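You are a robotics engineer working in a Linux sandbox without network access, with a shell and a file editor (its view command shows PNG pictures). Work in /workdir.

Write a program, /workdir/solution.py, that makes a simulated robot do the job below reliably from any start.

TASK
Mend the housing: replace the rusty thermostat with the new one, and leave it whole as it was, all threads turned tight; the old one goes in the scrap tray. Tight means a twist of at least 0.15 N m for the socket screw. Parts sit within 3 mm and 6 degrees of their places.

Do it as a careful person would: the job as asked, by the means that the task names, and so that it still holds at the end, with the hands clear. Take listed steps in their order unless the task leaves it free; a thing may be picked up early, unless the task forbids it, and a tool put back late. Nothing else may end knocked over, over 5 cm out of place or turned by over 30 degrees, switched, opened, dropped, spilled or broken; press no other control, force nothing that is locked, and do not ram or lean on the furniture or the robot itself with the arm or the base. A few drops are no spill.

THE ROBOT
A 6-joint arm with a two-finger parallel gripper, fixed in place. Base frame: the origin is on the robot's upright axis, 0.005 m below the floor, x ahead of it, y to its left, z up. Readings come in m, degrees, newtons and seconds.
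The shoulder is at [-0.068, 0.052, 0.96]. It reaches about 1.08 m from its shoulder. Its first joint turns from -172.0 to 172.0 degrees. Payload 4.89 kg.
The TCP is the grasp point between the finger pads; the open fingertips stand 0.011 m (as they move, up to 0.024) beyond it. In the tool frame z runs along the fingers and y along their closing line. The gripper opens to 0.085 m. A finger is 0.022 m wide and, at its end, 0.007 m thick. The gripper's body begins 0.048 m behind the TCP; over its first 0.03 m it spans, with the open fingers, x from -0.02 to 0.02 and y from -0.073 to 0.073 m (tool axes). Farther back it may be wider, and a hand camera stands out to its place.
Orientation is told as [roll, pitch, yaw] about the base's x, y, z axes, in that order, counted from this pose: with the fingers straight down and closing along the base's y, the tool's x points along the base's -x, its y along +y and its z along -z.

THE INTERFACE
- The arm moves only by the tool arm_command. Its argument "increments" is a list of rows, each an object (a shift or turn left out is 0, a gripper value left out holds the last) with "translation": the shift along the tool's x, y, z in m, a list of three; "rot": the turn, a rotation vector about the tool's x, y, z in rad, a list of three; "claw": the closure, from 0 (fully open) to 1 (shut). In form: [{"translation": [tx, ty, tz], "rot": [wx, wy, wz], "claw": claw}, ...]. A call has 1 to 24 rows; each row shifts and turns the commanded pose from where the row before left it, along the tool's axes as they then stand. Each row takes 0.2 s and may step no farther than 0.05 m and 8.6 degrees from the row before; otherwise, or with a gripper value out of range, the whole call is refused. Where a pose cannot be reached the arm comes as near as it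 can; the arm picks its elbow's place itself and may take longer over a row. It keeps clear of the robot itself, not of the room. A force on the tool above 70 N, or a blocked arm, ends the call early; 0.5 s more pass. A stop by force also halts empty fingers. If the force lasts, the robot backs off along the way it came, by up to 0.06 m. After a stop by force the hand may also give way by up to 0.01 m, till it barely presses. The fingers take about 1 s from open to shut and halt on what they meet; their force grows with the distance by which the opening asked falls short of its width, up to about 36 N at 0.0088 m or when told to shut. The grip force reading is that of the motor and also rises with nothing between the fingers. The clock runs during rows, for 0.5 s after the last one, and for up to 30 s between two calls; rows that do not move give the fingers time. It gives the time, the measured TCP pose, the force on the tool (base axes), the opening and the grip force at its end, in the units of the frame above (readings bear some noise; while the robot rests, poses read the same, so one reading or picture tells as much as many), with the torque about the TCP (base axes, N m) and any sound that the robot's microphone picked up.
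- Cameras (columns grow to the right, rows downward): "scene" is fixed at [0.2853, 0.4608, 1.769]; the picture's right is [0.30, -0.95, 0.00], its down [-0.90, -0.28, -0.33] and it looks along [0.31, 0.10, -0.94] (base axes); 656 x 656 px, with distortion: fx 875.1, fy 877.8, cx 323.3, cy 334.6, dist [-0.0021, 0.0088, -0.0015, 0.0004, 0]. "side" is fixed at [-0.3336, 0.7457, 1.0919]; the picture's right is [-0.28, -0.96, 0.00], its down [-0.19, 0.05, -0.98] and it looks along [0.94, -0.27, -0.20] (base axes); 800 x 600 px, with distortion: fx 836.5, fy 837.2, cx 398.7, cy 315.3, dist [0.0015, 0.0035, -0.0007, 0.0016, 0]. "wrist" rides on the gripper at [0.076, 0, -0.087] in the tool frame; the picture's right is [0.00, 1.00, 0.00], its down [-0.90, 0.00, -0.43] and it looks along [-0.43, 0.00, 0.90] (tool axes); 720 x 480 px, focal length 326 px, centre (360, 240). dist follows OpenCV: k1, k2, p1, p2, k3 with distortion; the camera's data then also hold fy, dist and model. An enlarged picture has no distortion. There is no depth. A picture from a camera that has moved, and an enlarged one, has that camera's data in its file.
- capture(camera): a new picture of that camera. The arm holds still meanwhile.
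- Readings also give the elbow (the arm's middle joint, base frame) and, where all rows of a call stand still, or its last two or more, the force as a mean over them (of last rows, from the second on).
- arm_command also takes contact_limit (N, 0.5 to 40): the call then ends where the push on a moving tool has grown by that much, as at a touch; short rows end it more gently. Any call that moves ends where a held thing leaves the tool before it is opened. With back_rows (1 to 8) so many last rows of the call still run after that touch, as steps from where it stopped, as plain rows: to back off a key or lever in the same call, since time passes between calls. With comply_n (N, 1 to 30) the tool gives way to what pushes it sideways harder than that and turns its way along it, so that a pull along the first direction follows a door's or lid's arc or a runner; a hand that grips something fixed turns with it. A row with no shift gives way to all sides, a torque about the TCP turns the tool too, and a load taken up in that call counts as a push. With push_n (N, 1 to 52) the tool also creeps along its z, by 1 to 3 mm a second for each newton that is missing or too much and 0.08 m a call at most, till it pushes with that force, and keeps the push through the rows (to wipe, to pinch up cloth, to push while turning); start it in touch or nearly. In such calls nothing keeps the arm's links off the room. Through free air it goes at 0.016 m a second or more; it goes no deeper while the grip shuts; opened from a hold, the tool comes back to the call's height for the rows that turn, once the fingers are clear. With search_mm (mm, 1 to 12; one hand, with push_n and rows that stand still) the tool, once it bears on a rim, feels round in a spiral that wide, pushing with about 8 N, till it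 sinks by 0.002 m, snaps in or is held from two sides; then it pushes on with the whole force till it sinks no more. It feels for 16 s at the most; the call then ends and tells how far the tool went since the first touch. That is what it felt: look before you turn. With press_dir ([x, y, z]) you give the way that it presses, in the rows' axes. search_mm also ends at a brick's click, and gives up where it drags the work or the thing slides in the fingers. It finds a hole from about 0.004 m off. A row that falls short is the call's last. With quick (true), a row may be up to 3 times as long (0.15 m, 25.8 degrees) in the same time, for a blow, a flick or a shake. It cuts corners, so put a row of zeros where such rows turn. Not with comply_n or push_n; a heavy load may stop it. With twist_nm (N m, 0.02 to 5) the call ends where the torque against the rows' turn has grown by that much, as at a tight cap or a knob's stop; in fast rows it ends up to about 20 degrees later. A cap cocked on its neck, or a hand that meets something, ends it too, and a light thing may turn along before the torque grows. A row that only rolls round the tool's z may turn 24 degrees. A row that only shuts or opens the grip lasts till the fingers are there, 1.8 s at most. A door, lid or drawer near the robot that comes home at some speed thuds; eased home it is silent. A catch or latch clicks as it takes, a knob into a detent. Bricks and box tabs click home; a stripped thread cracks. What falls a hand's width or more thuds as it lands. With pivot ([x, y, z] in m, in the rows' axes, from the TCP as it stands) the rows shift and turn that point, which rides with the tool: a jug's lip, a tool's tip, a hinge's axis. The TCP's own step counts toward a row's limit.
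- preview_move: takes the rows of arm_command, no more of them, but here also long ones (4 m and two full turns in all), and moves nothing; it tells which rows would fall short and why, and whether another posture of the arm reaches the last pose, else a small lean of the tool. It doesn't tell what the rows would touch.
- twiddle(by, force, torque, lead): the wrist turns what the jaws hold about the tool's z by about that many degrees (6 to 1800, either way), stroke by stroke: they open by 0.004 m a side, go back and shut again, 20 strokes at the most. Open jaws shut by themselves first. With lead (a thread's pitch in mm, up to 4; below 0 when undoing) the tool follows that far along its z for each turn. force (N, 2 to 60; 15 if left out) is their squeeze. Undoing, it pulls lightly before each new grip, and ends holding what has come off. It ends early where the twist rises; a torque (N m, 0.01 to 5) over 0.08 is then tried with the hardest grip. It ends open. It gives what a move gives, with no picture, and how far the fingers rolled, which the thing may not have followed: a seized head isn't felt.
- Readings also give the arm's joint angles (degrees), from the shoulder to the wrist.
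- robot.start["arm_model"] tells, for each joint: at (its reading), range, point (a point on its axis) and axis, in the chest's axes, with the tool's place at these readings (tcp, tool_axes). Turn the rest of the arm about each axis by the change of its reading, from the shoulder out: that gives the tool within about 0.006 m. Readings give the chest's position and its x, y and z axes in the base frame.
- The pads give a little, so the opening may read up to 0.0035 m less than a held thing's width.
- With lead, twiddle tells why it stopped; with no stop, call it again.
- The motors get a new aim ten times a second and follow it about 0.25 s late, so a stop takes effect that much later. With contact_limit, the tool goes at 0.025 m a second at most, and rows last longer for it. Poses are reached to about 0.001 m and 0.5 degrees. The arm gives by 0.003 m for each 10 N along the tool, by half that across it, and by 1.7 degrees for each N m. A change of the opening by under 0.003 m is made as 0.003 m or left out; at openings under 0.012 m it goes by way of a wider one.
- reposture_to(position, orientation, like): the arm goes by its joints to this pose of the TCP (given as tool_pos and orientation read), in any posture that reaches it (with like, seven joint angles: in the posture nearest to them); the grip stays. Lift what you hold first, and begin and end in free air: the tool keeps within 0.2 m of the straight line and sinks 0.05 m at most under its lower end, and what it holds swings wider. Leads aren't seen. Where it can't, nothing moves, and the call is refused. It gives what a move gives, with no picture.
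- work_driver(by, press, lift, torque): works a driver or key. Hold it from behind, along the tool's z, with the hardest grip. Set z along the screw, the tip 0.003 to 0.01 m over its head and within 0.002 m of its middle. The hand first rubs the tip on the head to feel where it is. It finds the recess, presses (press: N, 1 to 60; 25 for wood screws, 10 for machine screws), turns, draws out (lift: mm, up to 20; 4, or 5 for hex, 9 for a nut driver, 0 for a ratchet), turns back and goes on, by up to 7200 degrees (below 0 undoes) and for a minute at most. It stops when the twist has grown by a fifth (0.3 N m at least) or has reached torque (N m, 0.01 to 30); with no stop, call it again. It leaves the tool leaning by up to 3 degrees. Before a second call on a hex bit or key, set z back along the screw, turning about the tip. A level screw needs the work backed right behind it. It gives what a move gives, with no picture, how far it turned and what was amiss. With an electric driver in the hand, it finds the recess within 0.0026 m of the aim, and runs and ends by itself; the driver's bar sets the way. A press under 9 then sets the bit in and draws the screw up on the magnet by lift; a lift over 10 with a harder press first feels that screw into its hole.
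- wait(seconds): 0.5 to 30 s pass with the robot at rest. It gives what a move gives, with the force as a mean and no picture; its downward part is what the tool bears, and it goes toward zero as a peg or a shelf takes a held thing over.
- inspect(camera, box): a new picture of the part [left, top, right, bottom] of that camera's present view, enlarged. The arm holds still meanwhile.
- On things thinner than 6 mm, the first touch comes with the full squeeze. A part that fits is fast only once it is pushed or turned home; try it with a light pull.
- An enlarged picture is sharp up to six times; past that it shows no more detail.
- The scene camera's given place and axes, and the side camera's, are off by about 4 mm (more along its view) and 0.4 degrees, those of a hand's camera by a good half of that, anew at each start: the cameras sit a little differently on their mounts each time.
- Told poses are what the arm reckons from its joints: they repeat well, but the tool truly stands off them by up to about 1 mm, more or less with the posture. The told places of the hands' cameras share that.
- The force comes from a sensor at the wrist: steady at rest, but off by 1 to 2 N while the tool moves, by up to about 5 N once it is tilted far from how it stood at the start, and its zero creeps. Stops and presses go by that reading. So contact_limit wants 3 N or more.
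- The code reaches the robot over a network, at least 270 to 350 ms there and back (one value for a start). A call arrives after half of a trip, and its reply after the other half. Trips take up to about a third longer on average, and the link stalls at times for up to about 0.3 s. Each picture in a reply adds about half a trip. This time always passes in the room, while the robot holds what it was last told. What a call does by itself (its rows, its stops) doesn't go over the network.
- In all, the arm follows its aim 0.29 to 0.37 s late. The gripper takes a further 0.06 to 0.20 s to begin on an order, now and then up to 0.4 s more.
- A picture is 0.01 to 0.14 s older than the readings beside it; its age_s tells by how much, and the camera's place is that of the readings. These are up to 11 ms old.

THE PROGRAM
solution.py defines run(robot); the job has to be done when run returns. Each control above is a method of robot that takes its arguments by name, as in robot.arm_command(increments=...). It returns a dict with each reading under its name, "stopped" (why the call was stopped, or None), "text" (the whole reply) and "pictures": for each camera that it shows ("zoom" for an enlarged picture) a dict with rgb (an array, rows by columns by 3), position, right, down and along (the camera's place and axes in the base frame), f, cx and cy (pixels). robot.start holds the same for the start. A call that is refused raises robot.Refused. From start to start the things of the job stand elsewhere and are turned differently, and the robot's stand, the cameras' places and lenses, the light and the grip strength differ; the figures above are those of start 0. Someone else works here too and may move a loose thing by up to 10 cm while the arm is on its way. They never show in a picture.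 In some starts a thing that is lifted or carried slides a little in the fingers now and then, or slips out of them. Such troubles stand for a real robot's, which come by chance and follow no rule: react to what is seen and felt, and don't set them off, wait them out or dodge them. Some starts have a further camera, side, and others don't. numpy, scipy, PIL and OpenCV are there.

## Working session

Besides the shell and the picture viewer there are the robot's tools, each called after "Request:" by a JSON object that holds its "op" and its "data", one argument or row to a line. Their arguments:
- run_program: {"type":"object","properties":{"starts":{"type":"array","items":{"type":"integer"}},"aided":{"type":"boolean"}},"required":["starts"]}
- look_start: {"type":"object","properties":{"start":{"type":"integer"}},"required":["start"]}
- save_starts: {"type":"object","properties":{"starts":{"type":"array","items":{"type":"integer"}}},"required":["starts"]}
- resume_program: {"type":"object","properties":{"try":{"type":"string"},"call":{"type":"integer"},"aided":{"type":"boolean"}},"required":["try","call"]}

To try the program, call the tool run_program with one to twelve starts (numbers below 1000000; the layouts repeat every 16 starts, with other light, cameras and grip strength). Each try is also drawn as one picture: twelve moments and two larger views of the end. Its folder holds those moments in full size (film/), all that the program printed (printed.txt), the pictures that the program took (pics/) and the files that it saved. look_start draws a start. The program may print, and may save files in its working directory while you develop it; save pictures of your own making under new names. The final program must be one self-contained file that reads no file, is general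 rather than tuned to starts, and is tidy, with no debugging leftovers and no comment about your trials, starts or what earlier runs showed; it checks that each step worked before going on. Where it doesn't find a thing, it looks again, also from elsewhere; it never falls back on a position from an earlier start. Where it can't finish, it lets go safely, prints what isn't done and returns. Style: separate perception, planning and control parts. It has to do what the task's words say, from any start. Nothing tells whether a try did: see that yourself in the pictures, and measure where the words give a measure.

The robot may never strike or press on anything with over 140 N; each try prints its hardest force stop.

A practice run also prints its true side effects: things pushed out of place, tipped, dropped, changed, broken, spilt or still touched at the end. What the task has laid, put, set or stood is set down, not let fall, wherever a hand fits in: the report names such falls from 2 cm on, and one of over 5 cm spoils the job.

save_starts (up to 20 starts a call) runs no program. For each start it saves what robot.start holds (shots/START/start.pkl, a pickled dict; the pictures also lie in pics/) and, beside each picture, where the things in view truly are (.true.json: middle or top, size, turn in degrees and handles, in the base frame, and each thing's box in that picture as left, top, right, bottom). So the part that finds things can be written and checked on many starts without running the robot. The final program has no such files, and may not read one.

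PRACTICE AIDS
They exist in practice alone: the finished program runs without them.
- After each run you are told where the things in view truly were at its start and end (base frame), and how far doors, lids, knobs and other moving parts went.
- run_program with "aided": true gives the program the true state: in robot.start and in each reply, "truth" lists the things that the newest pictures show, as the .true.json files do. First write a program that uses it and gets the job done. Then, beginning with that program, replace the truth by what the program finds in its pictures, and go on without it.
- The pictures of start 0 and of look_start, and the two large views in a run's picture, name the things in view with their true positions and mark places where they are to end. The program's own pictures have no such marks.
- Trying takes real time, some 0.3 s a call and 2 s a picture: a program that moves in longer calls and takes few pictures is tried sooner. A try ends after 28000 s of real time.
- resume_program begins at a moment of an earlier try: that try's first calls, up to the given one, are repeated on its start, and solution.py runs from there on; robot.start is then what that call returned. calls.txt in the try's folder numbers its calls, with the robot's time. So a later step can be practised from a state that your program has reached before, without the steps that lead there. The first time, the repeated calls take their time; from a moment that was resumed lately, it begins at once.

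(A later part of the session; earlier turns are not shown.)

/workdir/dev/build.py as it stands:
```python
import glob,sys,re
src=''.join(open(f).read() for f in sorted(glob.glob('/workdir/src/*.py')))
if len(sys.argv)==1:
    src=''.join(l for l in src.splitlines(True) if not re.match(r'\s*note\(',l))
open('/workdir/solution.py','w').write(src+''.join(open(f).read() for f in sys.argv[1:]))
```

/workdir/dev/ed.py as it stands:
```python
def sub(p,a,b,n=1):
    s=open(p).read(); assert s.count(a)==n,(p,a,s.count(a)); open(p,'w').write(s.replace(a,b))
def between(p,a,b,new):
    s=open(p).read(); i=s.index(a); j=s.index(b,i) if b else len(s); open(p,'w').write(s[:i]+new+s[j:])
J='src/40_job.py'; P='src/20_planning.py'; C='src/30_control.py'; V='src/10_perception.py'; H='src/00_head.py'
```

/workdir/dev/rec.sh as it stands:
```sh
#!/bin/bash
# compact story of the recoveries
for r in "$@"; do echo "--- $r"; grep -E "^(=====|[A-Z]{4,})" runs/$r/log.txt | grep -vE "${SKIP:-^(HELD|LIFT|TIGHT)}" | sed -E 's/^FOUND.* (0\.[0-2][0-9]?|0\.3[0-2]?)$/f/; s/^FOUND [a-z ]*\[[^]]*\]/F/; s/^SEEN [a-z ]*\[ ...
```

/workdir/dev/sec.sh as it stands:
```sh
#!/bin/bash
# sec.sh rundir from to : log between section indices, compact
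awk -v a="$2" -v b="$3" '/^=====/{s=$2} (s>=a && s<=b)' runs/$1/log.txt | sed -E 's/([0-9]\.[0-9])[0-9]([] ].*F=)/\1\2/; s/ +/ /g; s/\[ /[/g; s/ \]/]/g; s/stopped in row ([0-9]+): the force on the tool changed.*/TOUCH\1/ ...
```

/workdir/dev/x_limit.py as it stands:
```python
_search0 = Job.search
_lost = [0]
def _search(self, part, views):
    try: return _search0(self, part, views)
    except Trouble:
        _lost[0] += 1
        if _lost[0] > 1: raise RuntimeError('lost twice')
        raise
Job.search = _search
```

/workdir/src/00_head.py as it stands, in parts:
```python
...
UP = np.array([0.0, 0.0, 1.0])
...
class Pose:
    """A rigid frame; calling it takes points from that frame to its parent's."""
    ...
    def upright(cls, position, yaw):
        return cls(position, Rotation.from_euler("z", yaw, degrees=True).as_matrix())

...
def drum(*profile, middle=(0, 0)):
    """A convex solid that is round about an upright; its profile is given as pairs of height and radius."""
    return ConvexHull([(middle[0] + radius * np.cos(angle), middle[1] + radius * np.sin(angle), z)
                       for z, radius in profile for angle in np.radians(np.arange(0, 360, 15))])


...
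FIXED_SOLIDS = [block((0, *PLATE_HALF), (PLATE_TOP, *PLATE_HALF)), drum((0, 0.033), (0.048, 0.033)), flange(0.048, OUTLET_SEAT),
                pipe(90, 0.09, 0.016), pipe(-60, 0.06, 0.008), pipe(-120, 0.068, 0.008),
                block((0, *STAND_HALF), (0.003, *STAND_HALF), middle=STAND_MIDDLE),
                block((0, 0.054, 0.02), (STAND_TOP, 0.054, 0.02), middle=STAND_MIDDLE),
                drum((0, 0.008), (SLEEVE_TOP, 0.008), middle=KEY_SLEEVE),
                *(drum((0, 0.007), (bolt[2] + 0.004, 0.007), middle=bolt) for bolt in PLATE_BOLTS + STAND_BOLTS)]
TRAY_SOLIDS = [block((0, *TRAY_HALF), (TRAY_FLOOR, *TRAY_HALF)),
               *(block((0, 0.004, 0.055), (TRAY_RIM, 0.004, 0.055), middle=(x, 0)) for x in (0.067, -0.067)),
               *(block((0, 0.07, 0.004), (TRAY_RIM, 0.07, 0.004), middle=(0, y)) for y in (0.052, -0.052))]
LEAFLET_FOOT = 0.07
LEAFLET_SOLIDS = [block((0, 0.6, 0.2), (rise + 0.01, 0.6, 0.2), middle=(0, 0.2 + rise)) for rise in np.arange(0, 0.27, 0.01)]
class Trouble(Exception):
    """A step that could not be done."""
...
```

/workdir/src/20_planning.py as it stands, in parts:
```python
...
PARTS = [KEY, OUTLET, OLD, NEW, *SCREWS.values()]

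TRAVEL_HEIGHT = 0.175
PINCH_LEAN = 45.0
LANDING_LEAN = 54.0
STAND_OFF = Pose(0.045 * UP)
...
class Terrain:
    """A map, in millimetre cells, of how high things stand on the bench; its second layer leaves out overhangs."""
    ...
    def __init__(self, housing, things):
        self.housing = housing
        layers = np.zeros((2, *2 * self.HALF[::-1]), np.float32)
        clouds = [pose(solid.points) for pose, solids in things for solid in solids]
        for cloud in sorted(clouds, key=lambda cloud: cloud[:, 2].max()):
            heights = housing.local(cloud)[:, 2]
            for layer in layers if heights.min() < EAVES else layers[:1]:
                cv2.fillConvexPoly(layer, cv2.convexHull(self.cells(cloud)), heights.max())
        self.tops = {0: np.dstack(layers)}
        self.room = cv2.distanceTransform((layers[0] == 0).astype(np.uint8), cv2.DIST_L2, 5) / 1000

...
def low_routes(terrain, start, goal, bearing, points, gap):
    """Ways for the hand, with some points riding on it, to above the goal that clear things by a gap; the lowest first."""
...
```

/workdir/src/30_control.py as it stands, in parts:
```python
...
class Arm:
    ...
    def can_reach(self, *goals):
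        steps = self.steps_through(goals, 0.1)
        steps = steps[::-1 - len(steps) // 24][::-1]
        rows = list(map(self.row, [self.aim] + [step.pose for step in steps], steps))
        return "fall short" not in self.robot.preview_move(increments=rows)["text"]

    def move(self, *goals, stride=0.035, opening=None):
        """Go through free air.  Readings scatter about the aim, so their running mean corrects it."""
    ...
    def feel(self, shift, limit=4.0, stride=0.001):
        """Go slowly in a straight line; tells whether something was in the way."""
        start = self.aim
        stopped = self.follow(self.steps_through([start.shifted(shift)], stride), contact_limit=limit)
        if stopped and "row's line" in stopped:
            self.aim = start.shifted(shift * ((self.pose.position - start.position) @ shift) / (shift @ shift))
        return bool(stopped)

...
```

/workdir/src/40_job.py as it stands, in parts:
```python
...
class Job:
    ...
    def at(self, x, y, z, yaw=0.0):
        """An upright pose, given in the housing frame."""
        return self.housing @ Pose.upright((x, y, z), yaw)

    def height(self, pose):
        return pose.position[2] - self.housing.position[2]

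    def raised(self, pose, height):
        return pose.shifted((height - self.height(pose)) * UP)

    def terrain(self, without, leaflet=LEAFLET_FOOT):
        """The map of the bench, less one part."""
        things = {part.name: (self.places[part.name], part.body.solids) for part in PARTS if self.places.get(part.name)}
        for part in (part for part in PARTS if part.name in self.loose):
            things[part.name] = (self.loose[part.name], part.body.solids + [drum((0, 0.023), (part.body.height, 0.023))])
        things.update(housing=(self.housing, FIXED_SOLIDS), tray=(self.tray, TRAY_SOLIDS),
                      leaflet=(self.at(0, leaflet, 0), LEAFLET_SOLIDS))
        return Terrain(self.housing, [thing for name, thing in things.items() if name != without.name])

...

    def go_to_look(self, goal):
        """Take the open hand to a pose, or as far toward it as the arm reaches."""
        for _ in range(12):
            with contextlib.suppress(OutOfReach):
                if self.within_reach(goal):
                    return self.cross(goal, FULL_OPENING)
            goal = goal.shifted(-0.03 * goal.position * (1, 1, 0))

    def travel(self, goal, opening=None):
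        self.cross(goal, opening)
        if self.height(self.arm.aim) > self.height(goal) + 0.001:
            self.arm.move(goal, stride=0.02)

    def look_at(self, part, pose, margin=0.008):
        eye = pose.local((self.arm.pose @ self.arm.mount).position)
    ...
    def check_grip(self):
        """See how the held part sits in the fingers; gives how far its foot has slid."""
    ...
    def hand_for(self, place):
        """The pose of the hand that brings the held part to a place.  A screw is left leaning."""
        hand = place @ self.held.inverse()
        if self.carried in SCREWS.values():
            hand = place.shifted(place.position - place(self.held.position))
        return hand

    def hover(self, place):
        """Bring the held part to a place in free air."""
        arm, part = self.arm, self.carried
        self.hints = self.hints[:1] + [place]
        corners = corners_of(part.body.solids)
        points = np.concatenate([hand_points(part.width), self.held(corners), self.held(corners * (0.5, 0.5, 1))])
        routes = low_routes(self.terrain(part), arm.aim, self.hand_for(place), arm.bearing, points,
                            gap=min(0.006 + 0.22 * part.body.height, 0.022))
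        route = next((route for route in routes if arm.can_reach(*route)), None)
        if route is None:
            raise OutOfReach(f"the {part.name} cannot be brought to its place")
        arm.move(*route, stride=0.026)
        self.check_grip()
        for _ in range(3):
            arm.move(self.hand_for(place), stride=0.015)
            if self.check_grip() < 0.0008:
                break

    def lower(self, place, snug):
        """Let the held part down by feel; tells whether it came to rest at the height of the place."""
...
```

```bash
cd /workdir && cp -r src src_v4 && python3 - <<'E'
exec(open('dev/ed.py').read())
between(J,'    def terrain(self, without','    def go_to_look','''    def terrain(self, without, leaflet=LEAFLET_FOOT, drift=0.0):
        """The map of the bench, less one part; loose things may have been moved by as much as drift."""
        things = {part.name: (self.places[part.name], part.body.solids) for part in PARTS if self.places.get(part.name)}
        for part in (part for part in PARTS if part.name in self.loose):
            reach = part.radius + drift if drift else 0.023
            things[part.name] = (self.loose[part.name], part.body.solids + [drum((0, reach), (part.body.height, reach))])
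        things.update(housing=(self.housing, FIXED_SOLIDS), tray=(self.tray, TRAY_SOLIDS),
                      leaflet=(self.at(0, leaflet, 0), LEAFLET_SOLIDS))
        return Terrain(self.housing, [thing for name, thing in things.items() if name != without.name])

    def overhead(self, hand):
        """The hand upright over one of its poses, clear of everything on the bench."""
        return self.raised(Pose.upright(hand.position, hand.yaw), max(TRAVEL_HEIGHT, self.height(hand)))

    def cross(self, goal, opening=None):
        arm = self.arm
        if self.height(arm.aim) < TRAVEL_HEIGHT - 0.003:
            arm.move(self.overhead(arm.aim), stride=0.02)
        arm.move(self.overhead(goal), opening=opening)

    def travel(self, goal, opening=None):
        self.cross(goal, opening)
        self.arm.move(goal, stride=0.02)

    def within_reach(self, goal):
        return self.arm.can_reach(self.overhead(self.arm.aim), self.overhead(goal), goal)

''')
sub(J,'''    def travel(self, goal, opening=None):
        self.cross(goal, opening)
        if self.height(self.arm.aim) > self.height(goal) + 0.001:
            self.arm.move(goal, stride=0.02)

''','')
sub(J,"routes = low_routes(self.terrain(part), arm.aim,","routes = low_routes(self.terrain(part, drift=LOOSE_DRIFT), arm.aim,")
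sub(J,'''        self.check_grip()
        for _ in range(3):
            arm.move(self.hand_for(place), stride=0.015)
''','''        self.check_grip()
        sink = self.height(arm.aim) - self.height(self.hand_for(place))
        if sink > 0.02 and arm.feel(-sink * UP, limit=6, stride=0.005):
            raise Trouble(f"something is in the way of the {part.name}")
        for _ in range(3):
            arm.move(self.hand_for(place), stride=0.015)
''')
sub(P,"TRAVEL_HEIGHT = 0.175\n","TRAVEL_HEIGHT = 0.175\nLOOSE_DRIFT = 0.1\n")
sub(V,"np.float32)\n\n\n\ndef changed_places","np.float32)\n\n\ndef changed_places")
E
grep -n "self.loose" src/40_job.py
```

```text
15:        self.loose = {}
35:        for part in (part for part in PARTS if part.name in self.loose):
37:            things[part.name] = (self.loose[part.name], part.body.solids + [drum((0, reach), (part.body.height, reach))])
131:        self.loose = {}
135:                self.loose[part.name] = self.raised(place, 0)
268:        self.loose.pop(self.carried.name, None)
328:        twins = [self.loose.get(other.name) or self.places.get(other.name)
407:            pose = self.loose.get(part.name)
```

```bash
cd /workdir && python3 dev/build.py dev/hook.py dev/x_limit.py && python3 -c "import ast;ast.parse(open('solution.py').read())" && python3 -c "import solution"
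```

```text
(no output)
```

Request:
{"op": "run_program", "data": {
  "starts": [56,57,58,59,60,61,62,63,64,65,66,67],
  "aided": true
}}

```text
start 56: the program ran to its end; ended at 10464 s after 4259 calls; force stops 0; side effects: th new on the floor; picture: runs/026_start56/film.png
truly, at the start (base frame, m): new thermostat middle [0.381, 0.559, 0.759], turned -85.0 degrees; water outlet middle [0.48, 0.621, 0.825], turned -47.0 degrees; socket screw middle [0.448, 0.657, 0.796], turned -47.0 degrees; socket screw middle [0.513, 0.586, 0.796], turned -47.0 degrees; rusty thermostat middle [0.48, 0.621, 0.783], turned -47.0 degrees; scrap top [0.306, 0.765, 0.735], turned -41.0 degrees; hex key middle [0.639, 0.47, 0.804], turned -47.0 degrees
truly, at the end (base frame, m): new thermostat middle [0.638, 0.044, 0.016], turned 59.0 degrees; water outlet middle [0.377, 0.527, 0.767], turned 132.0 degrees; socket screw middle [0.591, 0.524, 0.749], turned -56.0 degrees; socket screw middle [0.611, 0.501, 0.749], turned 128.0 degrees; rusty thermostat middle [0.304, 0.758, 0.763], turned -22.0 degrees; scrap top [0.306, 0.765, 0.735], turned -41.0 degrees; hex key middle [0.641, 0.471, 0.804], turned 43.0 degrees; scrap tray middle [0.306, 0.765, 0.748], turned -41.0 degrees; leaflet middle [0.66, 0.844, 0.863], turned -63.0 degrees
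Stopped: the new thermostat lies where the hand cannot get at it.  Not done: seat the new thermostat; put the outlet back; put the left screw in; run the left screw down; put the right screw in; run the right screw down; tighten the left screw; tighten the right screw; put the key back; take the hand away.

start 57: the program ran to its end; ended at 1161 s after 418 calls; force stops 0; side effects: none; picture: runs/026_start57/film.png
truly, at the start (base frame, m): new thermostat middle [0.474, 0.558, 0.768], turned -17.0 degrees; water outlet middle [0.469, 0.698, 0.834], turned -43.0 degrees; socket screw middle [0.434, 0.731, 0.805], turned -43.0 degrees; socket screw middle [0.504, 0.666, 0.805], turned -43.0 degrees; rusty thermostat middle [0.469, 0.698, 0.792], turned -43.0 degrees; scrap top [0.353, 0.83, 0.744], turned -31.0 degrees; hex key middle [0.64, 0.561, 0.813], turned -43.0 degrees
truly, at the end (base frame, m): new thermostat middle [0.469, 0.699, 0.792], turned -42.0 degrees; water outlet middle [0.469, 0.698, 0.834], turned -43.0 degrees; socket screw middle [0.434, 0.731, 0.805], turned -90.0 degrees; socket screw middle [0.504, 0.666, 0.805], turned -139.0 degrees; rusty thermostat middle [0.349, 0.824, 0.772], turned -23.0 degrees; scrap top [0.353, 0.83, 0.744], turned -31.0 degrees; hex key middle [0.639, 0.562, 0.813], turned -43.0 degrees; scrap tray middle [0.353, 0.83, 0.757], turned -31.0 degrees; leaflet middle [0.676, 0.809, 0.873], turned -38.0 degrees
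Done.

start 58: the program ran to its end; ended at 1095 s after 408 calls; force stops 0; side effects: none; picture: runs/026_start58/film.png
truly, at the start (base frame, m): new thermostat middle [0.521, 0.447, 0.767], turned 52.0 degrees; water outlet middle [0.474, 0.634, 0.833], turned -41.0 degrees; socket screw middle [0.438, 0.665, 0.804], turned -41.0 degrees; socket screw middle [0.51, 0.602, 0.804], turned -41.0 degrees; rusty thermostat middle [0.474, 0.634, 0.791], turned -41.0 degrees; scrap top [0.293, 0.691, 0.743], turned -12.0 degrees; hex key middle [0.649, 0.501, 0.812], turned -41.0 degrees
truly, at the end (base frame, m): new thermostat middle [0.474, 0.633, 0.791], turned 142.0 degrees; water outlet middle [0.474, 0.633, 0.833], turned -41.0 degrees; socket screw middle [0.438, 0.665, 0.804], turned -101.0 degrees; socket screw middle [0.51, 0.602, 0.804], turned -82.0 degrees; rusty thermostat middle [0.287, 0.688, 0.771], turned -23.0 degrees; scrap top [0.293, 0.691, 0.743], turned -12.0 degrees; hex key middle [0.649, 0.501, 0.812], turned -41.0 degrees; scrap tray middle [0.293, 0.691, 0.756], turned -12.0 degrees; leaflet middle [0.655, 0.786, 0.871], turned -32.0 degrees
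Done.

start 59: the program ran to its end; ended at 1248 s after 500 calls; force stops 0; side effects: none; picture: runs/026_start59/film.png
truly, at the start (base frame, m): new thermostat middle [0.345, 0.57, 0.768], turned 178.0 degrees; water outlet middle [0.398, 0.708, 0.833], turned -44.0 degrees; socket screw middle [0.363, 0.741, 0.804], turned -44.0 degrees; socket screw middle [0.432, 0.674, 0.804], turned -44.0 degrees; rusty thermostat middle [0.398, 0.708, 0.792], turned -44.0 degrees; scrap top [0.182, 0.866, 0.743], turned -43.0 degrees
truly, at the end (base frame, m): new thermostat middle [0.398, 0.708, 0.792], turned 136.0 degrees; water outlet middle [0.398, 0.708, 0.833], turned 136.0 degrees; socket screw middle [0.363, 0.741, 0.804], turned -67.0 degrees; socket screw middle [0.432, 0.674, 0.804], turned -40.0 degrees; rusty thermostat middle [0.181, 0.858, 0.772], turned -12.0 degrees; scrap top [0.182, 0.866, 0.743], turned -43.0 degrees; hex key middle [0.565, 0.566, 0.812], turned -45.0 degrees; scrap tray middle [0.182, 0.866, 0.757], turned -43.0 degrees; leaflet middle [0.531, 0.981, 0.872], turned -46.0 degrees
Done.

start 60: the program ran to its end; ended at 1695 s after 723 calls; force stops 0; side effects: none; picture: runs/026_start60/film.png
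truly, at the start (base frame, m): new thermostat middle [0.665, 0.355, 0.773], turned -18.0 degrees; water outlet middle [0.643, 0.588, 0.838], turned -52.0 degrees; socket screw middle [0.614, 0.626, 0.809], turned -52.0 degrees; socket screw middle [0.673, 0.551, 0.809], turned -52.0 degrees; rusty thermostat middle [0.643, 0.588, 0.797], turned -52.0 degrees; scrap top [0.457, 0.656, 0.748], turned -71.0 degrees; hex key middle [0.79, 0.425, 0.817], turned -52.0 degrees; scrap tray middle [0.457, 0.656, 0.762], turned -71.0 degrees
truly, at the end (base frame, m): new thermostat middle [0.644, 0.588, 0.797], turned -48.0 degrees; water outlet middle [0.644, 0.588, 0.838], turned -52.0 degrees; socket screw middle [0.614, 0.626, 0.809], turned 72.0 degrees; socket screw middle [0.673, 0.551, 0.809], turned -82.0 degrees; rusty thermostat middle [0.452, 0.651, 0.777], turned -35.0 degrees; scrap top [0.457, 0.656, 0.748], turned -71.0 degrees; hex key middle [0.791, 0.426, 0.817], turned -52.0 degrees; scrap tray middle [0.457, 0.656, 0.762], turned -71.0 degrees; leaflet middle [0.768, 0.841, 0.877], turned -69.0 degrees
Done.

start 61: the program ran to its end; ended at 1045 s after 410 calls; force stops 0; side effects: none; picture: runs/026_start61/film.png
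truly, at the start (base frame, m): new thermostat middle [0.4, 0.702, 0.764], turned 145.0 degrees; water outlet middle [0.443, 0.791, 0.83], turned -43.0 degrees; socket screw middle [0.408, 0.824, 0.801], turned -43.0 degrees; socket screw middle [0.478, 0.758, 0.801], turned -43.0 degrees; rusty thermostat middle [0.443, 0.791, 0.788], turned -43.0 degrees; scrap top [0.234, 0.889, 0.74], turned -73.0 degrees; hex key middle [0.613, 0.652, 0.809], turned -43.0 degrees
truly, at the end (base frame, m): new thermostat middle [0.442, 0.791, 0.788], turned 137.0 degrees; water outlet middle [0.443, 0.791, 0.83], turned -43.0 degrees; socket screw middle [0.408, 0.824, 0.801], turned -69.0 degrees; socket screw middle [0.478, 0.758, 0.801], turned -71.0 degrees; rusty thermostat middle [0.231, 0.881, 0.768], turned -15.0 degrees; scrap top [0.234, 0.889, 0.74], turned -73.0 degrees; hex key middle [0.612, 0.653, 0.809], turned -44.0 degrees; scrap tray middle [0.234, 0.889, 0.753], turned -73.0 degrees; leaflet middle [0.56, 1.077, 0.868], turned -27.0 degrees
Done.

start 62: the program ran to its end; ended at 1088 s after 403 calls; force stops 0; side effects: none; picture: runs/026_start62/film.png
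truly, at the start (base frame, m): new thermostat middle [0.347, 0.695, 0.763], turned -16.0 degrees; water outlet middle [0.435, 0.749, 0.828], turned -42.0 degrees; socket screw middle [0.399, 0.781, 0.799], turned -42.0 degrees; socket screw middle [0.47, 0.717, 0.799], turned -42.0 degrees; rusty thermostat middle [0.435, 0.749, 0.787], turned -42.0 degrees; scrap top [0.205, 0.824, 0.738], turned -45.0 degrees; hex key middle [0.608, 0.614, 0.807], turned -42.0 degrees
truly, at the end (base frame, m): new thermostat middle [0.434, 0.75, 0.787], turned -42.0 degrees; water outlet middle [0.435, 0.749, 0.828], turned -42.0 degrees; socket screw middle [0.399, 0.781, 0.799], turned -70.0 degrees; socket screw middle [0.47, 0.717, 0.799], turned -70.0 degrees; rusty thermostat middle [0.205, 0.818, 0.767], turned -13.0 degrees; scrap top [0.205, 0.824, 0.738], turned -45.0 degrees; hex key middle [0.607, 0.615, 0.808], turned -42.0 degrees; scrap tray middle [0.205, 0.824, 0.752], turned -45.0 degrees; leaflet middle [0.654, 0.91, 0.867], turned -45.0 degrees
Done.

start 63: the program ran to its end; ended at 1186 s after 458 calls; force stops 0; side effects: none; picture: runs/026_start63/film.png
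truly, at the start (base frame, m): new thermostat middle [0.506, 0.451, 0.766], turned -140.0 degrees; water outlet middle [0.478, 0.663, 0.831], turned -47.0 degrees; socket screw middle [0.445, 0.698, 0.802], turned -47.0 degrees; socket screw middle [0.511, 0.629, 0.802], turned -47.0 degrees; rusty thermostat middle [0.478, 0.663, 0.79], turned -47.0 degrees; scrap top [0.267, 0.753, 0.741], turned -77.0 degrees
truly, at the end (base frame, m): new thermostat middle [0.477, 0.664, 0.79], turned 133.0 degrees; water outlet middle [0.478, 0.663, 0.831], turned -47.0 degrees; socket screw middle [0.445, 0.698, 0.802], turned -83.0 degrees; socket screw middle [0.511, 0.629, 0.802], turned -74.0 degrees; rusty thermostat middle [0.263, 0.746, 0.77], turned -19.0 degrees; scrap top [0.267, 0.753, 0.741], turned -77.0 degrees; hex key middle [0.639, 0.515, 0.811], turned -47.0 degrees; scrap tray middle [0.267, 0.753, 0.755], turned -77.0 degrees; leaflet middle [0.699, 0.837, 0.87], turned -67.0 degrees
Done.

start 64: the program ran to its end; ended at 1066 s after 402 calls; force stops 0; side effects: none; picture: runs/026_start64/film.png
truly, at the start (base frame, m): new thermostat middle [0.675, 0.446, 0.776], turned -41.0 degrees; water outlet middle [0.66, 0.583, 0.842], turned -52.0 degrees; socket screw middle [0.631, 0.62, 0.813], turned -52.0 degrees; socket screw middle [0.69, 0.545, 0.813], turned -52.0 degrees; rusty thermostat middle [0.66, 0.583, 0.8], turned -52.0 degrees; scrap top [0.498, 0.706, 0.752], turned -34.0 degrees; hex key middle [0.807, 0.419, 0.821], turned -52.0 degrees
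truly, at the end (base frame, m): new thermostat middle [0.66, 0.583, 0.8], turned -52.0 degrees; water outlet middle [0.66, 0.583, 0.842], turned -52.0 degrees; socket screw middle [0.631, 0.62, 0.813], turned -78.0 degrees; socket screw middle [0.69, 0.545, 0.813], turned -104.0 degrees; rusty thermostat middle [0.492, 0.702, 0.78], turned -35.0 degrees; scrap top [0.498, 0.706, 0.752], turned -34.0 degrees; hex key middle [0.807, 0.42, 0.821], turned -52.0 degrees; scrap tray middle [0.498, 0.706, 0.765], turned -34.0 degrees; leaflet middle [0.86, 0.737, 0.88], turned -58.0 degrees
Done.

start 65: the program ran to its end; ended at 1092 s after 405 calls; force stops 0; side effects: none; picture: runs/026_start65/film.png
truly, at the start (base frame, m): new thermostat middle [0.528, 0.585, 0.762], turned 42.0 degrees; water outlet middle [0.669, 0.618, 0.827], turned -52.0 degrees; socket screw middle [0.639, 0.656, 0.798], turned -52.0 degrees; socket screw middle [0.698, 0.58, 0.798], turned -52.0 degrees; scrap top [0.479, 0.72, 0.737], turned -69.0 degrees
truly, at the end (base frame, m): new thermostat middle [0.669, 0.618, 0.786], turned 128.0 degrees; water outlet middle [0.669, 0.619, 0.827], turned -52.0 degrees; socket screw middle [0.639, 0.656, 0.798], turned -104.0 degrees; socket screw middle [0.698, 0.58, 0.798], turned -86.0 degrees; rusty thermostat middle [0.475, 0.714, 0.766], turned -34.0 degrees; scrap top [0.479, 0.72, 0.737], turned -69.0 degrees; hex key middle [0.814, 0.454, 0.807], turned -52.0 degrees; scrap tray middle [0.479, 0.72, 0.751], turned -69.0 degrees; leaflet middle [0.813, 0.837, 0.866], turned -65.0 degrees
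Done.

start 66: the program ran to its end; ended at 1148 s after 419 calls; force stops 0; side effects: none; picture: runs/026_start66/film.png
truly, at the start (base frame, m): new thermostat middle [0.395, 0.596, 0.775], turned 148.0 degrees; water outlet middle [0.476, 0.677, 0.84], turned -40.0 degrees; socket screw middle [0.439, 0.708, 0.811], turned -40.0 degrees; socket screw middle [0.513, 0.646, 0.811], turned -40.0 degrees; rusty thermostat middle [0.476, 0.677, 0.799], turned -40.0 degrees; scrap top [0.287, 0.831, 0.75], turned -26.0 degrees; hex key middle [0.654, 0.548, 0.819], turned -40.0 degrees
truly, at the end (base frame, m): new thermostat middle [0.476, 0.677, 0.799], turned 140.0 degrees; water outlet middle [0.476, 0.677, 0.84], turned -40.0 degrees; socket screw middle [0.439, 0.708, 0.811], turned -98.0 degrees; socket screw middle [0.513, 0.646, 0.811], turned -78.0 degrees; rusty thermostat middle [0.282, 0.826, 0.779], turned -19.0 degrees; scrap top [0.287, 0.831, 0.75], turned -26.0 degrees; hex key middle [0.654, 0.548, 0.819], turned -40.0 degrees; scrap tray middle [0.287, 0.831, 0.764], turned -26.0 degrees; leaflet middle [0.622, 0.901, 0.879], turned -50.0 degrees
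Done.

start 67: the program ran to its end; ended at 1079 s after 407 calls; force stops 0; side effects: none; picture: runs/026_start67/film.png
truly, at the start (base frame, m): new thermostat middle [0.544, 0.538, 0.763], turned -20.0 degrees; water outlet middle [0.561, 0.647, 0.828], turned -46.0 degrees; socket screw middle [0.527, 0.682, 0.799], turned -46.0 degrees; socket screw middle [0.594, 0.613, 0.799], turned -46.0 degrees; rusty thermostat middle [0.561, 0.647, 0.787], turned -46.0 degrees; scrap top [0.386, 0.727, 0.738], turned -24.0 degrees; hex key middle [0.724, 0.5, 0.807], turned -46.0 degrees
truly, at the end (base frame, m): new thermostat middle [0.561, 0.648, 0.787], turned -46.0 degrees; water outlet middle [0.561, 0.647, 0.828], turned -46.0 degrees; socket screw middle [0.527, 0.682, 0.799], turned -75.0 degrees; socket screw middle [0.594, 0.613, 0.799], turned -80.0 degrees; rusty thermostat middle [0.381, 0.723, 0.767], turned -28.0 degrees; scrap top [0.386, 0.727, 0.738], turned -24.0 degrees; hex key middle [0.726, 0.499, 0.808], turned -46.0 degrees; scrap tray middle [0.386, 0.727, 0.752], turned -24.0 degrees; leaflet middle [0.65, 0.892, 0.867], turned -63.0 degrees
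Done.
```

```bash
cd /workdir; dev/rec.sh 026_start56 | cut -c1-1500;  SKIP='^(HELD|LIFT)' dev/rec.sh 026_start59 026_start60 026_start63 026_start57 026_start66
```

```text
--- 026_start56
#0|#1|S 1.0|#2|L True 0.5|#3|L True 0.2|#4|S 0.8|TROUBLE a part slipped out of the fingers|F [48 -88 44] 29 0.58|PINCH 0.034 0 hand 29 118 230 0|L True -0.8|S 0.81|L True 0.5|#5|S 0.67|L True 0.2|#6|F [1 2 53] 13 0.34|F [-219 -36 38] 180 0.66|f|f|f|F [-219 -37 32] 0 0.87|F [-219 -37 32] 0 0.83|PINCH 0.012 0 hand 13 112 19 0|f|f|F [-0 0 56 ] 2 0.35|f|f|f|f|f|f|F [-220 -37 32] 0 0.87|F [-220 -37 32] 0 0.83|S 0.25|f|f|F [-0 0 57] 4 0.35|f|f|f|f|f|f|F [-219 -37 32] 0 0.87|F [-219 -37 32] 0 0.83|S 0.29|f|f|F [-1 2 53] 13 0.33|f|f|f|f|f|f|F [-219 -37 32] 0 0.88|F [-220 -37 32] 0 0.83|PINCH 0.012 0 hand 13 71 19 0|f|f|F [-1 2 53] 14 0.33|f|f|f|f|f|f|F [-219 -37 31] 0 0.87|F [-219 -37 32] 0 0.84|TROUBLE the new was not found|f|f|F [-2 2 53] 14 0.35|f|f|f|f|f|f|F [-219 -37 32] 0 0.87|F [-219 -37 32] 0 0.83|PINCH 0.012 0 hand 14 107 19 0|f|f|F [-1 2 53] 13 0.34|f|f|f|f|f|f|F [-219 -37 32] 0 0.87|F [-219 -37 32] 0 0.83|PINCH 0.012 18 hand 16 75 19 4|f|f|F [-1 2 53] 14 0.34|f|f|f|f|f|f|F [-219 -37 32] 0 0.87|F [-219 -37 31] 0 0.85|PINCH 0.012 18 hand 27 63 19 7|f|f|F [-1 2 53 ] 13 0.34|f|F [-219 -37 32] 0 0.89|f|f|f|f|F [-219 -37 32] 0 0.87|F [-219 -37 32] 0 0.83|PINCH 0.012 9 hand 6 116 19 1|f|f|F [-1 2 52] 13 0.35|f|f|f|f|f|f|F [-219 -37 32] 0 0.87|F [-219 -37 32] 0 0.82|PINCH 0.012 36 hand 33 75 19 13|f|f|F [-1 2 53] 13 0.34|f|f|f|f|f|f|F [-219 -37 32 ] 0 0.87|F [-220 -37 31] 0 0.83|PINCH 0.012 45 hand 40 85 19 16|f|f|F [-2 2 53] 13 0.34|f|f|f|f|f|f|F [-219 -37 32] 0 0.88|F [-219 -37 
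--- 026_start59
#0|#1|S 1.0|#2|TROUBLE a part slipped out of the fingers|F [117 9 13] 0 0.83|S 0.9|L True 0.5|#3|L True 0.1|#4|S 0.84|TROUBLE a part slipped out of the fingers|F [67 -147 26] 108 0.49|PINCH 0.034 63 hand 45 65 59 0|L True -1.5|S 0.84|L True -0.1|#5|S 0.64|L True -0.0|#6|S 0.77|L True -0.3|S 0.81|#7|S 0.84|L True 0.1|S 0.85|#8|S 0.5|L True 0.3|#9|#10|S 0.57|L True 0.7|#11|#12|S 0.27|TIGHT -1 73.8 True 0.21|#13|TIGHT 1 73.6 True 0.09|#14|L True -0.0|#15|
--- 026_start60
#0|#1|S 1.0|#2|TROUBLE a part slipped out of the fingers|F [109 3 5] 81 0.46|PINCH 0.013 63 hand 18 2 7 0|L True 1.2|F [80 -160 5] 81 0.47|PINCH 0.013 45 hand 36 -10 188 0|L True -0.6|F [70 -158 13] 0 0.71|S 0.8|L True 0.8|#3|L True -0.2|#4|S 0.8|TROUBLE a part slipped out of the fingers|S 0.81|L True -0.4|#5|S 0.65|L True -0.2|#6|S 0.79|L True 5.5|EASED -0.5|S 0.73|#7|S 0.04|S 0.8|L True 0.0|S 0.82|#8|S 0.43|TROUBLE a part slipped out of the fingers|F [52 -7 13] 81 0.48|PINCH 0.029 81 hand 9 141 1 0|L True 1.6|F [170 -141 5] 81 0.46|PINCH 0.013 45 hand 36 173 162 0|TROUBLE a part slipped out of the fingers|F [84 -137 5] 81 0.48|PINCH 0.013 45 hand 36 106 192 0|L True -1.9|F [150 -158 13] 0 0.74|S 0.86|L True 0.2|#9|#10|S 0.54|L True -0.2|#11|#12|S 1.0|TIGHT -1 87.8 False -0.02|TIGHT -1 73.5 True 0.11|#13|TIGHT 1 73.3 True 0.13|#14|L True -0.8|#15|
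--- 026_start63
#0|#1|S 0.98|#2|L True 0.5|#3|L True 0.1|#4|S 0.79|L True -0.1|#5|S 0.63|L True -0.1|#6|S 0.69|L True 0.2|S 0.66|#7|S 0.8|L True -0.7|S 0.79|#8|S 0.45|L True -0.1|#9|#10|S 0.5|L True -0.2|#11|#12|S 1.0|L True 28.1|EASED 28.1|L True -0.2|S 0.88|TIGHT -1 73.9 True 0.03|#13|TIGHT 1 73.8 True 0.14|#14|L True -0.4|#15|
--- 026_start57
#0|#1|S 1.0|#2|L True 0.3|#3|L True 0.1|#4|S 0.81|L True -0.4|#5|S 0.65|L True -0.2|#6|S 0.78|L True 0.3|S 0.67|#7|S 0.83|L True -0.4|S 0.83|#8|S 0.39|L True -0.0|#9|#10|S 0.51|L True 0.5|#11|#12|S 0.91|TIGHT -1 84.8 False -0.02|TIGHT -1 73.4 True 0.16|#13|TIGHT 1 73.4 True 0.1|#14|L True 0.0|#15|
--- 026_start66
#0|#1|S 1.0|#2|L True 0.8|#3|L True 0.2|#4|S 0.78|L True -0.1|#5|S 0.68|L True -0.1|#6|S 0.77|L True 0.4|S 0.7|#7|S 0.78|L True -0.0|S 0.81|#8|S 0.43|L True 2.2|EASED 2.0|#9|#10|S 0.5|L True 0.7|#11|#12|S 1.0|TIGHT -1 73.5 True 0.19|#13|TIGHT 1 81.1 False 0.01|TIGHT 1 73.9 True 0.18|#14|L True 27.5|EASED 1.5|#15|
```

```bash
cd /workdir && dev/sec.sh 026_start56 4 4 | grep -v -E "preview|inspect|capture" | cut -c1-200 | head -50; grep -n "new thermostat" runs/026_start56/log.txt | grep '\*' | head
```

```text
===== 4 lift the outlet off
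132 t=453.0 arm [7] p=[146.5 14.99 174.68] y=0.2 tl=0.2 F=[0.01 -0.14 -0.3] T=[0.04 0. 0.] w=20.0 g=0.0 
133 t=456.4 arm [12] p=[-0.3 -80.05 260.18] y=90.3 tl=0.2 F=[0.63 0.1 -0.4] T=[-0. 0.1 0.] w=85.1 g=0.0 
136 t=459.3 arm [5] p=[-150.1 -39.8 229.68] y=90.1 tl=0.1 F=[-0.01 0.14 0.2] T=[-0.01 -0.01 0.01] w=85.1 g=0.0 
139 t=462.8 arm [9] p=[149.9 -40.14 229.68] y=90.2 tl=0.2 F=[-0.05 -0.36 -0.5] T=[0.04 -0.03 0.01] w=85.1 g=0.0 
141 t=465.5 arm [5] p=[-0.9 0.12 174.58] y=90.1 tl=0.2 F=[0.14 0.01 0.] T=[0.01 0.02 0.01] w=55.3 g=0.1 
142 t=466.6 arm [1] p=[-0.6 0.27 161.08] y=90.1 tl=0.1 F=[-0.12 -0.43 -0.4] T=[0.04 -0.01 0.02] w=55.3 g=0.1 
SEEN outlet [-0.07 0.07 -0.07] -0.1 0.8
144 t=470.9 arm [14, 4.0] p=[-0.4 -0. 132.88] y=90.1 tl=0.1 F=[0.36 -0.2 0.] T=[0.03 0.04 0.02] w=55.3 g=0.0 
145 t=473.1 arm [3] p=[-0.4 -0.07 132.88] y=90.1 tl=0.1 F=[0.52 -0.13 0.17] T=[0.06 0.02 0.02] w=34.0 g=21.7 
 * water outlet [-0.98 0.19 94.28] yaw 1 tilt 0 [58.28 130.28]
146 t=475.6 arm [8, 10] p=[-0.2 0.5 156.58] y=90.1 tl=0.1 F=[0.65 -0.18 -2.4] T=[0.02 0.09 0.02] w=34.0 g=22.0 
 * water outlet [-0.98 0.19 117.28] yaw 1 tilt 0 [81.28 153.28]
148 t=478.2 arm [15] p=[16.0 -79.74 155.08] y=90.1 tl=0.0 F=[0.28 0.01 -0.5] T=[-0.01 0.06 0.03] w=0.0 g=15.9 stopped in row 7: the held thing left the tool; the commanded pose is now the measured one
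 * new thermostat [-1.92 -200.87 22.28] yaw 152 tilt 78 [-13.72 58.28]
 * water outlet [46.91 -89.69 46.28] yaw 8 tilt 28 [-11.72 103.28]
TROUBLE a part slipped out of the fingers
149 t=479.8 arm [3] p=[16.1 -79.81 154.98] y=90.1 tl=0.1 F=[0.32 0.21 -0.37] T=[-0.05 0.05 0.03] w=0.0 g=16.6 heard=thud
 * new thermostat [391.88 -285.92 -714.72] yaw 89 tilt 73 [-759.72 -669.72]
 * water outlet [47.59 -88.95 45.28] yaw 9 tilt 29 [-13.72 104.28]
150 t=482.2 arm [3] p=[16.1 -79.81 154.98] y=90.1 tl=0.1 F=[0.34 0.19 -0.42] T=[-0.04 0.04 0.02] w=55.3 g=0.1 
 * new thermostat [393.46 -321.24 -714.72] yaw 101 tilt 71 [-753.72 -676.72]
 * new thermostat [393.84 -282.3 -714.72] yaw 150 tilt 71 [-751.72 -677.72]
152 t=483.8 arm [1] p=[15.8 -79.68 175.28] y=90.1 tl=0.1 F=[-0.2 -0.22 -1.2] T=[0.02 -0.03 0.] w=55.3 g=0.1 
 * new thermostat [484.33 -232.25 -714.72] yaw -14 tilt 71 [-750.72 -678.72]
153 t=485.3 arm [3] p=[-0.3 -80.33 259.78] y=90.1 tl=0.1 F=[0.58 -0.26 -0.5] T=[0.04 0.09 0.01] w=85.1 g=0.1 
 * new thermostat [531.37 -271.2 -714.72] yaw 107 tilt 71 [-758.72 -671.72]
 * new thermostat [532.17 -273.29 -714.72] yaw 107 tilt 71 [-757.72 -672.72]
156 t=488.3 arm [5] p=[-150.3 -40.2 229.38] y=90.1 tl=0.1 F=[0.22 -0.2 -0.3] T=[0.03 0.04 0.03] w=85.1 g=0.0 
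159 t=492.1 arm [9] p=[149.9 -40.71 229.38] y=90.1 tl=0.0 F=[0.26 0.58 -1.] T=[-0.1 0.02 0.01] w=85.1 g=0.0 
162 t=498.9 arm [13] p=[-56.1 -62.23 174.88] y=-9.9 tl=0.2 F=[0.62 0.38 -0.3] T=[-0.04 0.1 0.02] w=85.1 g=0.1 
165 t=502.4 arm [8] p=[-25.2 -147.13 174.98] y=49.9 tl=0.2 F=[0.38 -0.48 -0.2] T=[0.05 0.06 0.02] w=85.1 g=0.0 
168 t=505.3 arm [6] p=[33.1 -38.35 174.88] y=89.8 tl=0.3 F=[0.09 -0.49 -0.2] T=[0.07 0.02 -0.01] w=85.1 g=0.1 
171 t=508.3 arm [6] p=[90.8 -146.83 174.78] y=130.1 tl=0.3 F=[-0.2 -0.36 -0.1] T=[0.05 -0.03 0.] w=84.8 g=0.0 
174 t=511.8 arm [8] p=[121.6 -62. 174.38] y=-170.1 tl=0.2 F=[0.42 0.16 -0.4] T=[-0.02 0.04 0.] w=85.1 g=0.1 
FOUND outlet [33. -78. 6.] [48.55 -88.71 44.37] 29 0.58
PINCH 0.034 [0. 0. 72.86] 0 hand 29 118 230 0
177 t=537.8 arm [10] p=[67.4 -124.87 174.78] y=117.7 tl=0.2 F=[0.28 0.01 -0.3] T=[0.01 0.04 0.] w=49.1 g=0.1 
178 t=539.5 arm [4] p=[67.1 -124.46 115.88] y=117.5 tl=29.2 F=[-0.19 -0.5 -0.4] T=[0.1 0.02 -0.02] w=48.8 g=0.1 
179 t=543.0 arm [13, 4.0] p=[58.9 -108.55 83.98] y=117.7 tl=29.5 F=[-0.03 -0.92 -0.3] T=[0.13 0.02 -0.02] w=48.8 g=0.1 
180 t=545.9 arm [9, 4.0] p=[56.4 -104.34 76.58] y=117.7 tl=29.5 F=[-0.23 -1.14 -0.3] T=[0.15 -0.01 -0.05] w=48.8 g=0.0 
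181 t=547.0 arm [1] p=[56.4 -104.41 76.68] y=117.7 tl=29.5 F=[-0.31 -0.93 -0.4] T=[0.14 -0.02 -0.06] w=48.8 g=0.2 
182 t=549.2 arm [3] p=[56.4 -104.41 76.98] y=117.7 tl=29.5 F=[-0.35 -1.28 -0.5] T=[0.19 -0.04 -0.07] w=33.7 g=21.5 
 * water outlet [48.32 -89.63 45.28] yaw 9 tilt 29 [-13.72 104.28]
183 t=553.1 arm [15, 10] p=[67.0 -124.11 115.78] y=117.7 tl=29.4 F=[0.18 -0.84 -3.] T=[0.12 0.06 -0.02] w=33.7 g=21.6 
 * water outlet [59.1 -108.96 84.28] yaw 9 tilt 29 [25.28 143.28]
 * water outlet [59.1 -108.96 84.28] yaw 9 tilt 29 [26.28 143.28]
186 t=558.9 arm [20] p=[149.8 -159.84 96.48] y=-1.4 tl=0.1 F=[0.4 0.58 -1.8] T=[-0.07 0.08 0.01] w=33.7 g=21.9 
 * water outlet [149.15 -160.15 60.28] yaw -113 tilt 0 [24.28 96.28]
187 t=560.0 arm [1] p=[149.7 -160.05 85.38] y=-1.3 tl=0.1 F=[0.28 0.01 -1.9] T=[0.01 0.03 0.03] w=33.7 g=21.7 
2:      * new thermostat [381. 559. 759.] yaw -85 tilt 0 [731. 788.]
226:      * new thermostat [  -1.92 -200.87   22.28] yaw 152 tilt 78 [-13.72  58.28]
230:      * new thermostat [ 391.88 -285.92 -714.72] yaw 89 tilt 73 [-759.72 -669.72]
233:      * new thermostat [ 393.46 -321.24 -714.72] yaw 101 tilt 71 [-753.72 -676.72]
235:      * new thermostat [ 393.84 -282.3  -714.72] yaw 150 tilt 71 [-751.72 -677.72]
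237:      * new thermostat [ 484.33 -232.25 -714.72] yaw -14 tilt 71 [-750.72 -678.72]
239:      * new thermostat [ 531.37 -271.2  -714.72] yaw 107 tilt 71 [-758.72 -671.72]
241:      * new thermostat [ 532.17 -273.29 -714.72] yaw 107 tilt 71 [-757.72 -672.72]
```

```bash
cd /workdir && for r in 026_start63 026_start59 026_start57; do echo $r; dev/sec.sh $r 12 13 | grep -E -A3 " wor " | grep -v '\*' | cut -c1-420; done
```

```text
026_start63
435 t=1125.9 wor [360, 10, 5, 0.5] p=[-47.8 0.04 181.1] y=49.2 tl=0.1 F=[0.26 0.71 0.2] T=[-0.06 0.04 -0.01] w=17.9 g=43.9 the twist has grown
 TEXT turned: 16.0
stopped: the twist has grown
--
445 t=1158.5 wor [360, 10, 5, 0.5] p=[50.0 2.36 180.9] y=59.8 tl=2.3 F=[0.34 0.36 0.8] T=[-0.08 -0.01 -0.03] w=17.9 g=43.8 the twist has grown
 TEXT turned: 17.0
stopped: the twist has grown
026_start59
477 t=1184.0 wor [360, 10, 5, 0.5] p=[-48.5 -0.12 181.21] y=2.7 tl=0.4 F=[-0.5 -0.35 -0.2] T=[0.02 -0.09 0.] w=18.0 g=24.6 the grip bears no more twist
 TEXT turned: 28.0
stopped: the grip bears no more twist
--
487 t=1220.6 wor [360, 10, 5, 0.5] p=[47.7 0. 181.01] y=29.6 tl=0.5 F=[-1.07 -0.62 -0.4] T=[-0.01 -0.13 0.01] w=18.0 g=24.3 the grip bears no more twist
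 TEXT turned: 18.0
stopped: the grip bears no more twist
026_start57
385 t=1068.5 wor [360, 10, 5, 0.5] p=[-43.3 -4.0 192.1] y=-41.2 tl=1.6 F=[-0.47 0.8 -1.] T=[-0.13 -0.05 -0.02] w=17.9 g=31.4 
 TEXT turned: 351.0
--
393 t=1093.1 wor [360, 10, 5, 0.5] p=[-48.3 -1.56 180.7] y=38.0 tl=1.2 F=[-0.55 0.44 1.5] T=[-0.16 -0.08 -0.01] w=17.9 g=31.6 the twist has grown
 TEXT turned: 16.0
stopped: the twist has grown
--
405 t=1132.4 wor [360, 10, 5, 0.5] p=[45.7 0.59 180.5] y=48.1 tl=1.2 F=[-0.93 1.59 2.] T=[-0.29 -0.07 -0.01] w=17.9 g=31.6 the twist has grown
 TEXT turned: 15.0
stopped: the twist has grown
```

```bash
cd /workdir && for r in 026_start63 026_start59 026_start57 026_start66; do echo $r; dev/sec.sh $r 12 13 | grep -E "0.22\]|^HELD| wor " | cut -c1-220 | tail -9; done; dev/sec.sh 026_start57 12 12 | grep -v -E "preview|capture|inspect" | sed -n 6,30p | cut -c1-170
```

```text
026_start63
HELD hex key [-1.65 -0.23 -0.25] [-0.22 0.3 -0.14] 0.82
HELD hex key [-2.41 -0.07 -0.83] [-0.03 3.84 0.17] 0.74
HELD hex key [0.82 -0.32 -0.34] [-0.04 -0.27 -0.11] 0.78
HELD hex key [0.67 -0.35 -0.44] [-0.05 -0.23 -0.15] 0.8
HELD hex key [0.6 -0.17 -0.19] [-0.08 -0.3 -0.09] 0.75
435 t=1125.9 wor [360, 10, 5, 0.5] p=[-47.8 0.04 181.1] y=49.2 tl=0.1 F=[0.26 0.71 0.2] T=[-0.06 0.04 -0.01] w=17.9 g=43.9 the twist has grown
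HELD hex key [0.51 0.31 -0.27] [-0.09 -0.28 0.45] 0.8
HELD hex key [0.66 -0.15 -0.18] [-0.07 -0.25 0.34] 0.8
445 t=1158.5 wor [360, 10, 5, 0.5] p=[50.0 2.36 180.9] y=59.8 tl=2.3 F=[0.34 0.36 0.8] T=[-0.08 -0.01 -0.03] w=17.9 g=43.8 the twist has grown
026_start59
HELD hex key [0.19 -0.4 -0.4] [-0.01 -0.11 -0.13] 0.8
HELD hex key [0.92 -0.41 -0.45] [-0.03 -0.3 -0.09] 0.71
477 t=1184.0 wor [360, 10, 5, 0.5] p=[-48.5 -0.12 181.21] y=2.7 tl=0.4 F=[-0.5 -0.35 -0.2] T=[0.02 -0.09 0.] w=18.0 g=24.6 the grip bears no more twist
HELD hex key [0.84 -0.37 -0.49] [0.02 -0.49 0.78] 0.76
HELD hex key [0.96 -0.31 -0.44] [0.03 -0.51 0.85] 0.79
487 t=1220.6 wor [360, 10, 5, 0.5] p=[47.7 0. 181.01] y=29.6 tl=0.5 F=[-1.07 -0.62 -0.4] T=[-0.01 -0.13 0.01] w=18.0 g=24.3 the grip bears no more twist
026_start57
HELD hex key [0.5 -0.74 -0.29] [-0.03 0.74 0.03] 0.81
385 t=1068.5 wor [360, 10, 5, 0.5] p=[-43.3 -4.0 192.1] y=-41.2 tl=1.6 F=[-0.47 0.8 -1.] T=[-0.13 -0.05 -0.02] w=17.9 g=31.4 
HELD hex key [0.78 -0.68 -0.26] [-0.03 0.67 -0.1] 0.79
HELD hex key [0.6 -0.71 -0.3] [-0.04 0.57 -0.16] 0.79
393 t=1093.1 wor [360, 10, 5, 0.5] p=[-48.3 -1.56 180.7] y=38.0 tl=1.2 F=[-0.55 0.44 1.5] T=[-0.16 -0.08 -0.01] w=17.9 g=31.6 the twist has grown
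HELD hex key [0.61 -0.21 0.08] [-0.06 0.65 0.59] 0.78
HELD hex key [1.36 -0.48 -0.06] [-0.05 0.47 0.4] 0.8
HELD hex key [1.17 -0.49 -0.14] [-0.05 0.59 0.33] 0.8
405 t=1132.4 wor [360, 10, 5, 0.5] p=[45.7 0.59 180.5] y=48.1 tl=1.2 F=[-0.93 1.59 2.] T=[-0.29 -0.07 -0.01] w=17.9 g=31.6 the twist has grown
026_start66
HELD hex key [-4.7 0.27 1.67] [0.02 2.19 0.2] 0.75
HELD hex key [-4.96 0.22 1.7] [0.02 2.28 0.16] 0.76
HELD hex key [-4.76 0.29 1.67] [0.03 2.25 0.18] 0.74
394 t=1091.3 wor [360, 10, 5, 0.5] p=[50.4 -3.26 186.42] y=59.6 tl=3.5 F=[-0.47 -0.78 3.75] T=[0.1 -0.04 0.01] w=17.9 g=35.6 the bit has found no recess
HELD hex key [0.69 0.09 -0.77] [0.03 -0.16 0.09] 0.72
HELD hex key [0.89 0.09 -0.88] [0.03 -0.31 0.05] 0.74
HELD hex key [-0.22 0.22 -0.65] [0.04 0.08 -0.03] 0.78
HELD hex key [-0.04 0.27 -0.53] [0.05 0.19 -0.04] 0.8
405 t=1117.4 wor [360, 10, 5, 0.5] p=[48.7 -3.61 181.32] y=48.5 tl=2.9 F=[0.24 -0.45 0.9] T=[0.12 -0.05 0.03] w=17.9 g=36.5 the twist has grown
372 t=989.2 arm [3] p=[219.1 14.76 174.9] y=90.0 tl=0.1 F=[-0.9 0.53 -0.1] T=[-0.08 -0.12 0.] w=39.9 g=0.0 
373 t=990.4 arm [1] p=[219.1 14.48 159.1] y=90.0 tl=0.1 F=[-0.75 0.66 0.8] T=[-0.11 -0.09 0.] w=39.9 g=0.2 
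SEEN hex key [1.44 3.48 -0.61] 0.1 0.91
375 t=995.5 arm [17, 4.0] p=[219.0 14.62 124.9] y=90.0 tl=0.1 F=[-0.62 0.52 0.4] T=[-0.09 -0.08 0.] w=39.9 g=0.0 
376 t=997.7 arm [3] p=[218.9 14.7 125.] y=90.0 tl=0.1 F=[-0.44 0.65 0.56] T=[-0.12 -0.05 -0.01] w=17.9 g=32.1 
 * hex key [217.62 16.3 74.1] yaw 90 tilt 1 [18.1 129.1]
377 t=1000.6 arm [9, 10] p=[218.6 14.64 152.3] y=90.0 tl=0.1 F=[-0.42 0.02 -1.] T=[-0.01 -0.05 -0.01] w=17.9 g=31.6 
 * hex key [217.62 16.3 101.1] yaw 90 tilt 1 [46.1 157.1]
379 t=1006.8 arm [24] p=[-42.7 -13.09 214.8] y=90.0 tl=0.1 F=[-0.26 0.72 -0.1] T=[-0.11 -0.02 0.] w=17.9 g=32.0 
 * hex key [-43.82 -12.34 164.1] yaw 90 tilt 1 [108.1 219.1]
380 t=1008.1 arm [1] p=[-48.2 -0.5 213.7] y=90.0 tl=0.1 F=[-0.62 0.38 -0.7] T=[-0.06 -0.1 -0.01] w=17.9 g=31.9 
 * hex key [-49.01 0.58 163.1] yaw 90 tilt 1 [107.1 218.1]
 * hex key [-49.01 0.58 163.1] yaw 90 tilt 1 [108.1 218.1]
HELD hex key [0.9 -0.43 0.18] [-0.01 0.72 0.15] 0.79
382 t=1011.2 arm [5, 6] p=[-47.7 -0.3 190.4] y=90.0 tl=0.1 F=[-0.54 0.59 -0.6] T=[-0.1 -0.07 0.] w=17.9 g=31.8 
 * hex key [-49.01 0.58 139.1] yaw 90 tilt 1 [84.1 195.1]
383 t=1012.5 arm [1] p=[-48. -2.8 190.1] y=90.0 tl=0.6 F=[-0.2 0.36 0.3] T=[-0.06 -0. -0.01] w=17.9 g=31.9 
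 * hex key [-48.38 -1.56 139.1] yaw 90 tilt 0 [84.1 194.1]
HELD hex key [0.5 -0.74 -0.29] [-0.03 0.74 0.03] 0.81
385 t=1068.5 wor [360, 10, 5, 0.5] p=[-43.3 -4.0 192.1] y=-41.2 tl=1.6 F=[-0.47 0.8 -1.] T=[-0.13 -0.05 -0.02] w=17.9 g=31.4 
 TEXT turned: 351.0
 * socket screw [-49.01 0.58 66.1] yaw -20 tilt 0 [52.1 80.1]
 * socket screw [46.52 0.63 66.1] yaw -65 tilt 0 [52.1 80.1]
 * hex key [-42.1 -3.91 141.1] yaw -41 tilt 2 [85.1 197.1]
TIGHT -1 84.8 False -0.02
```

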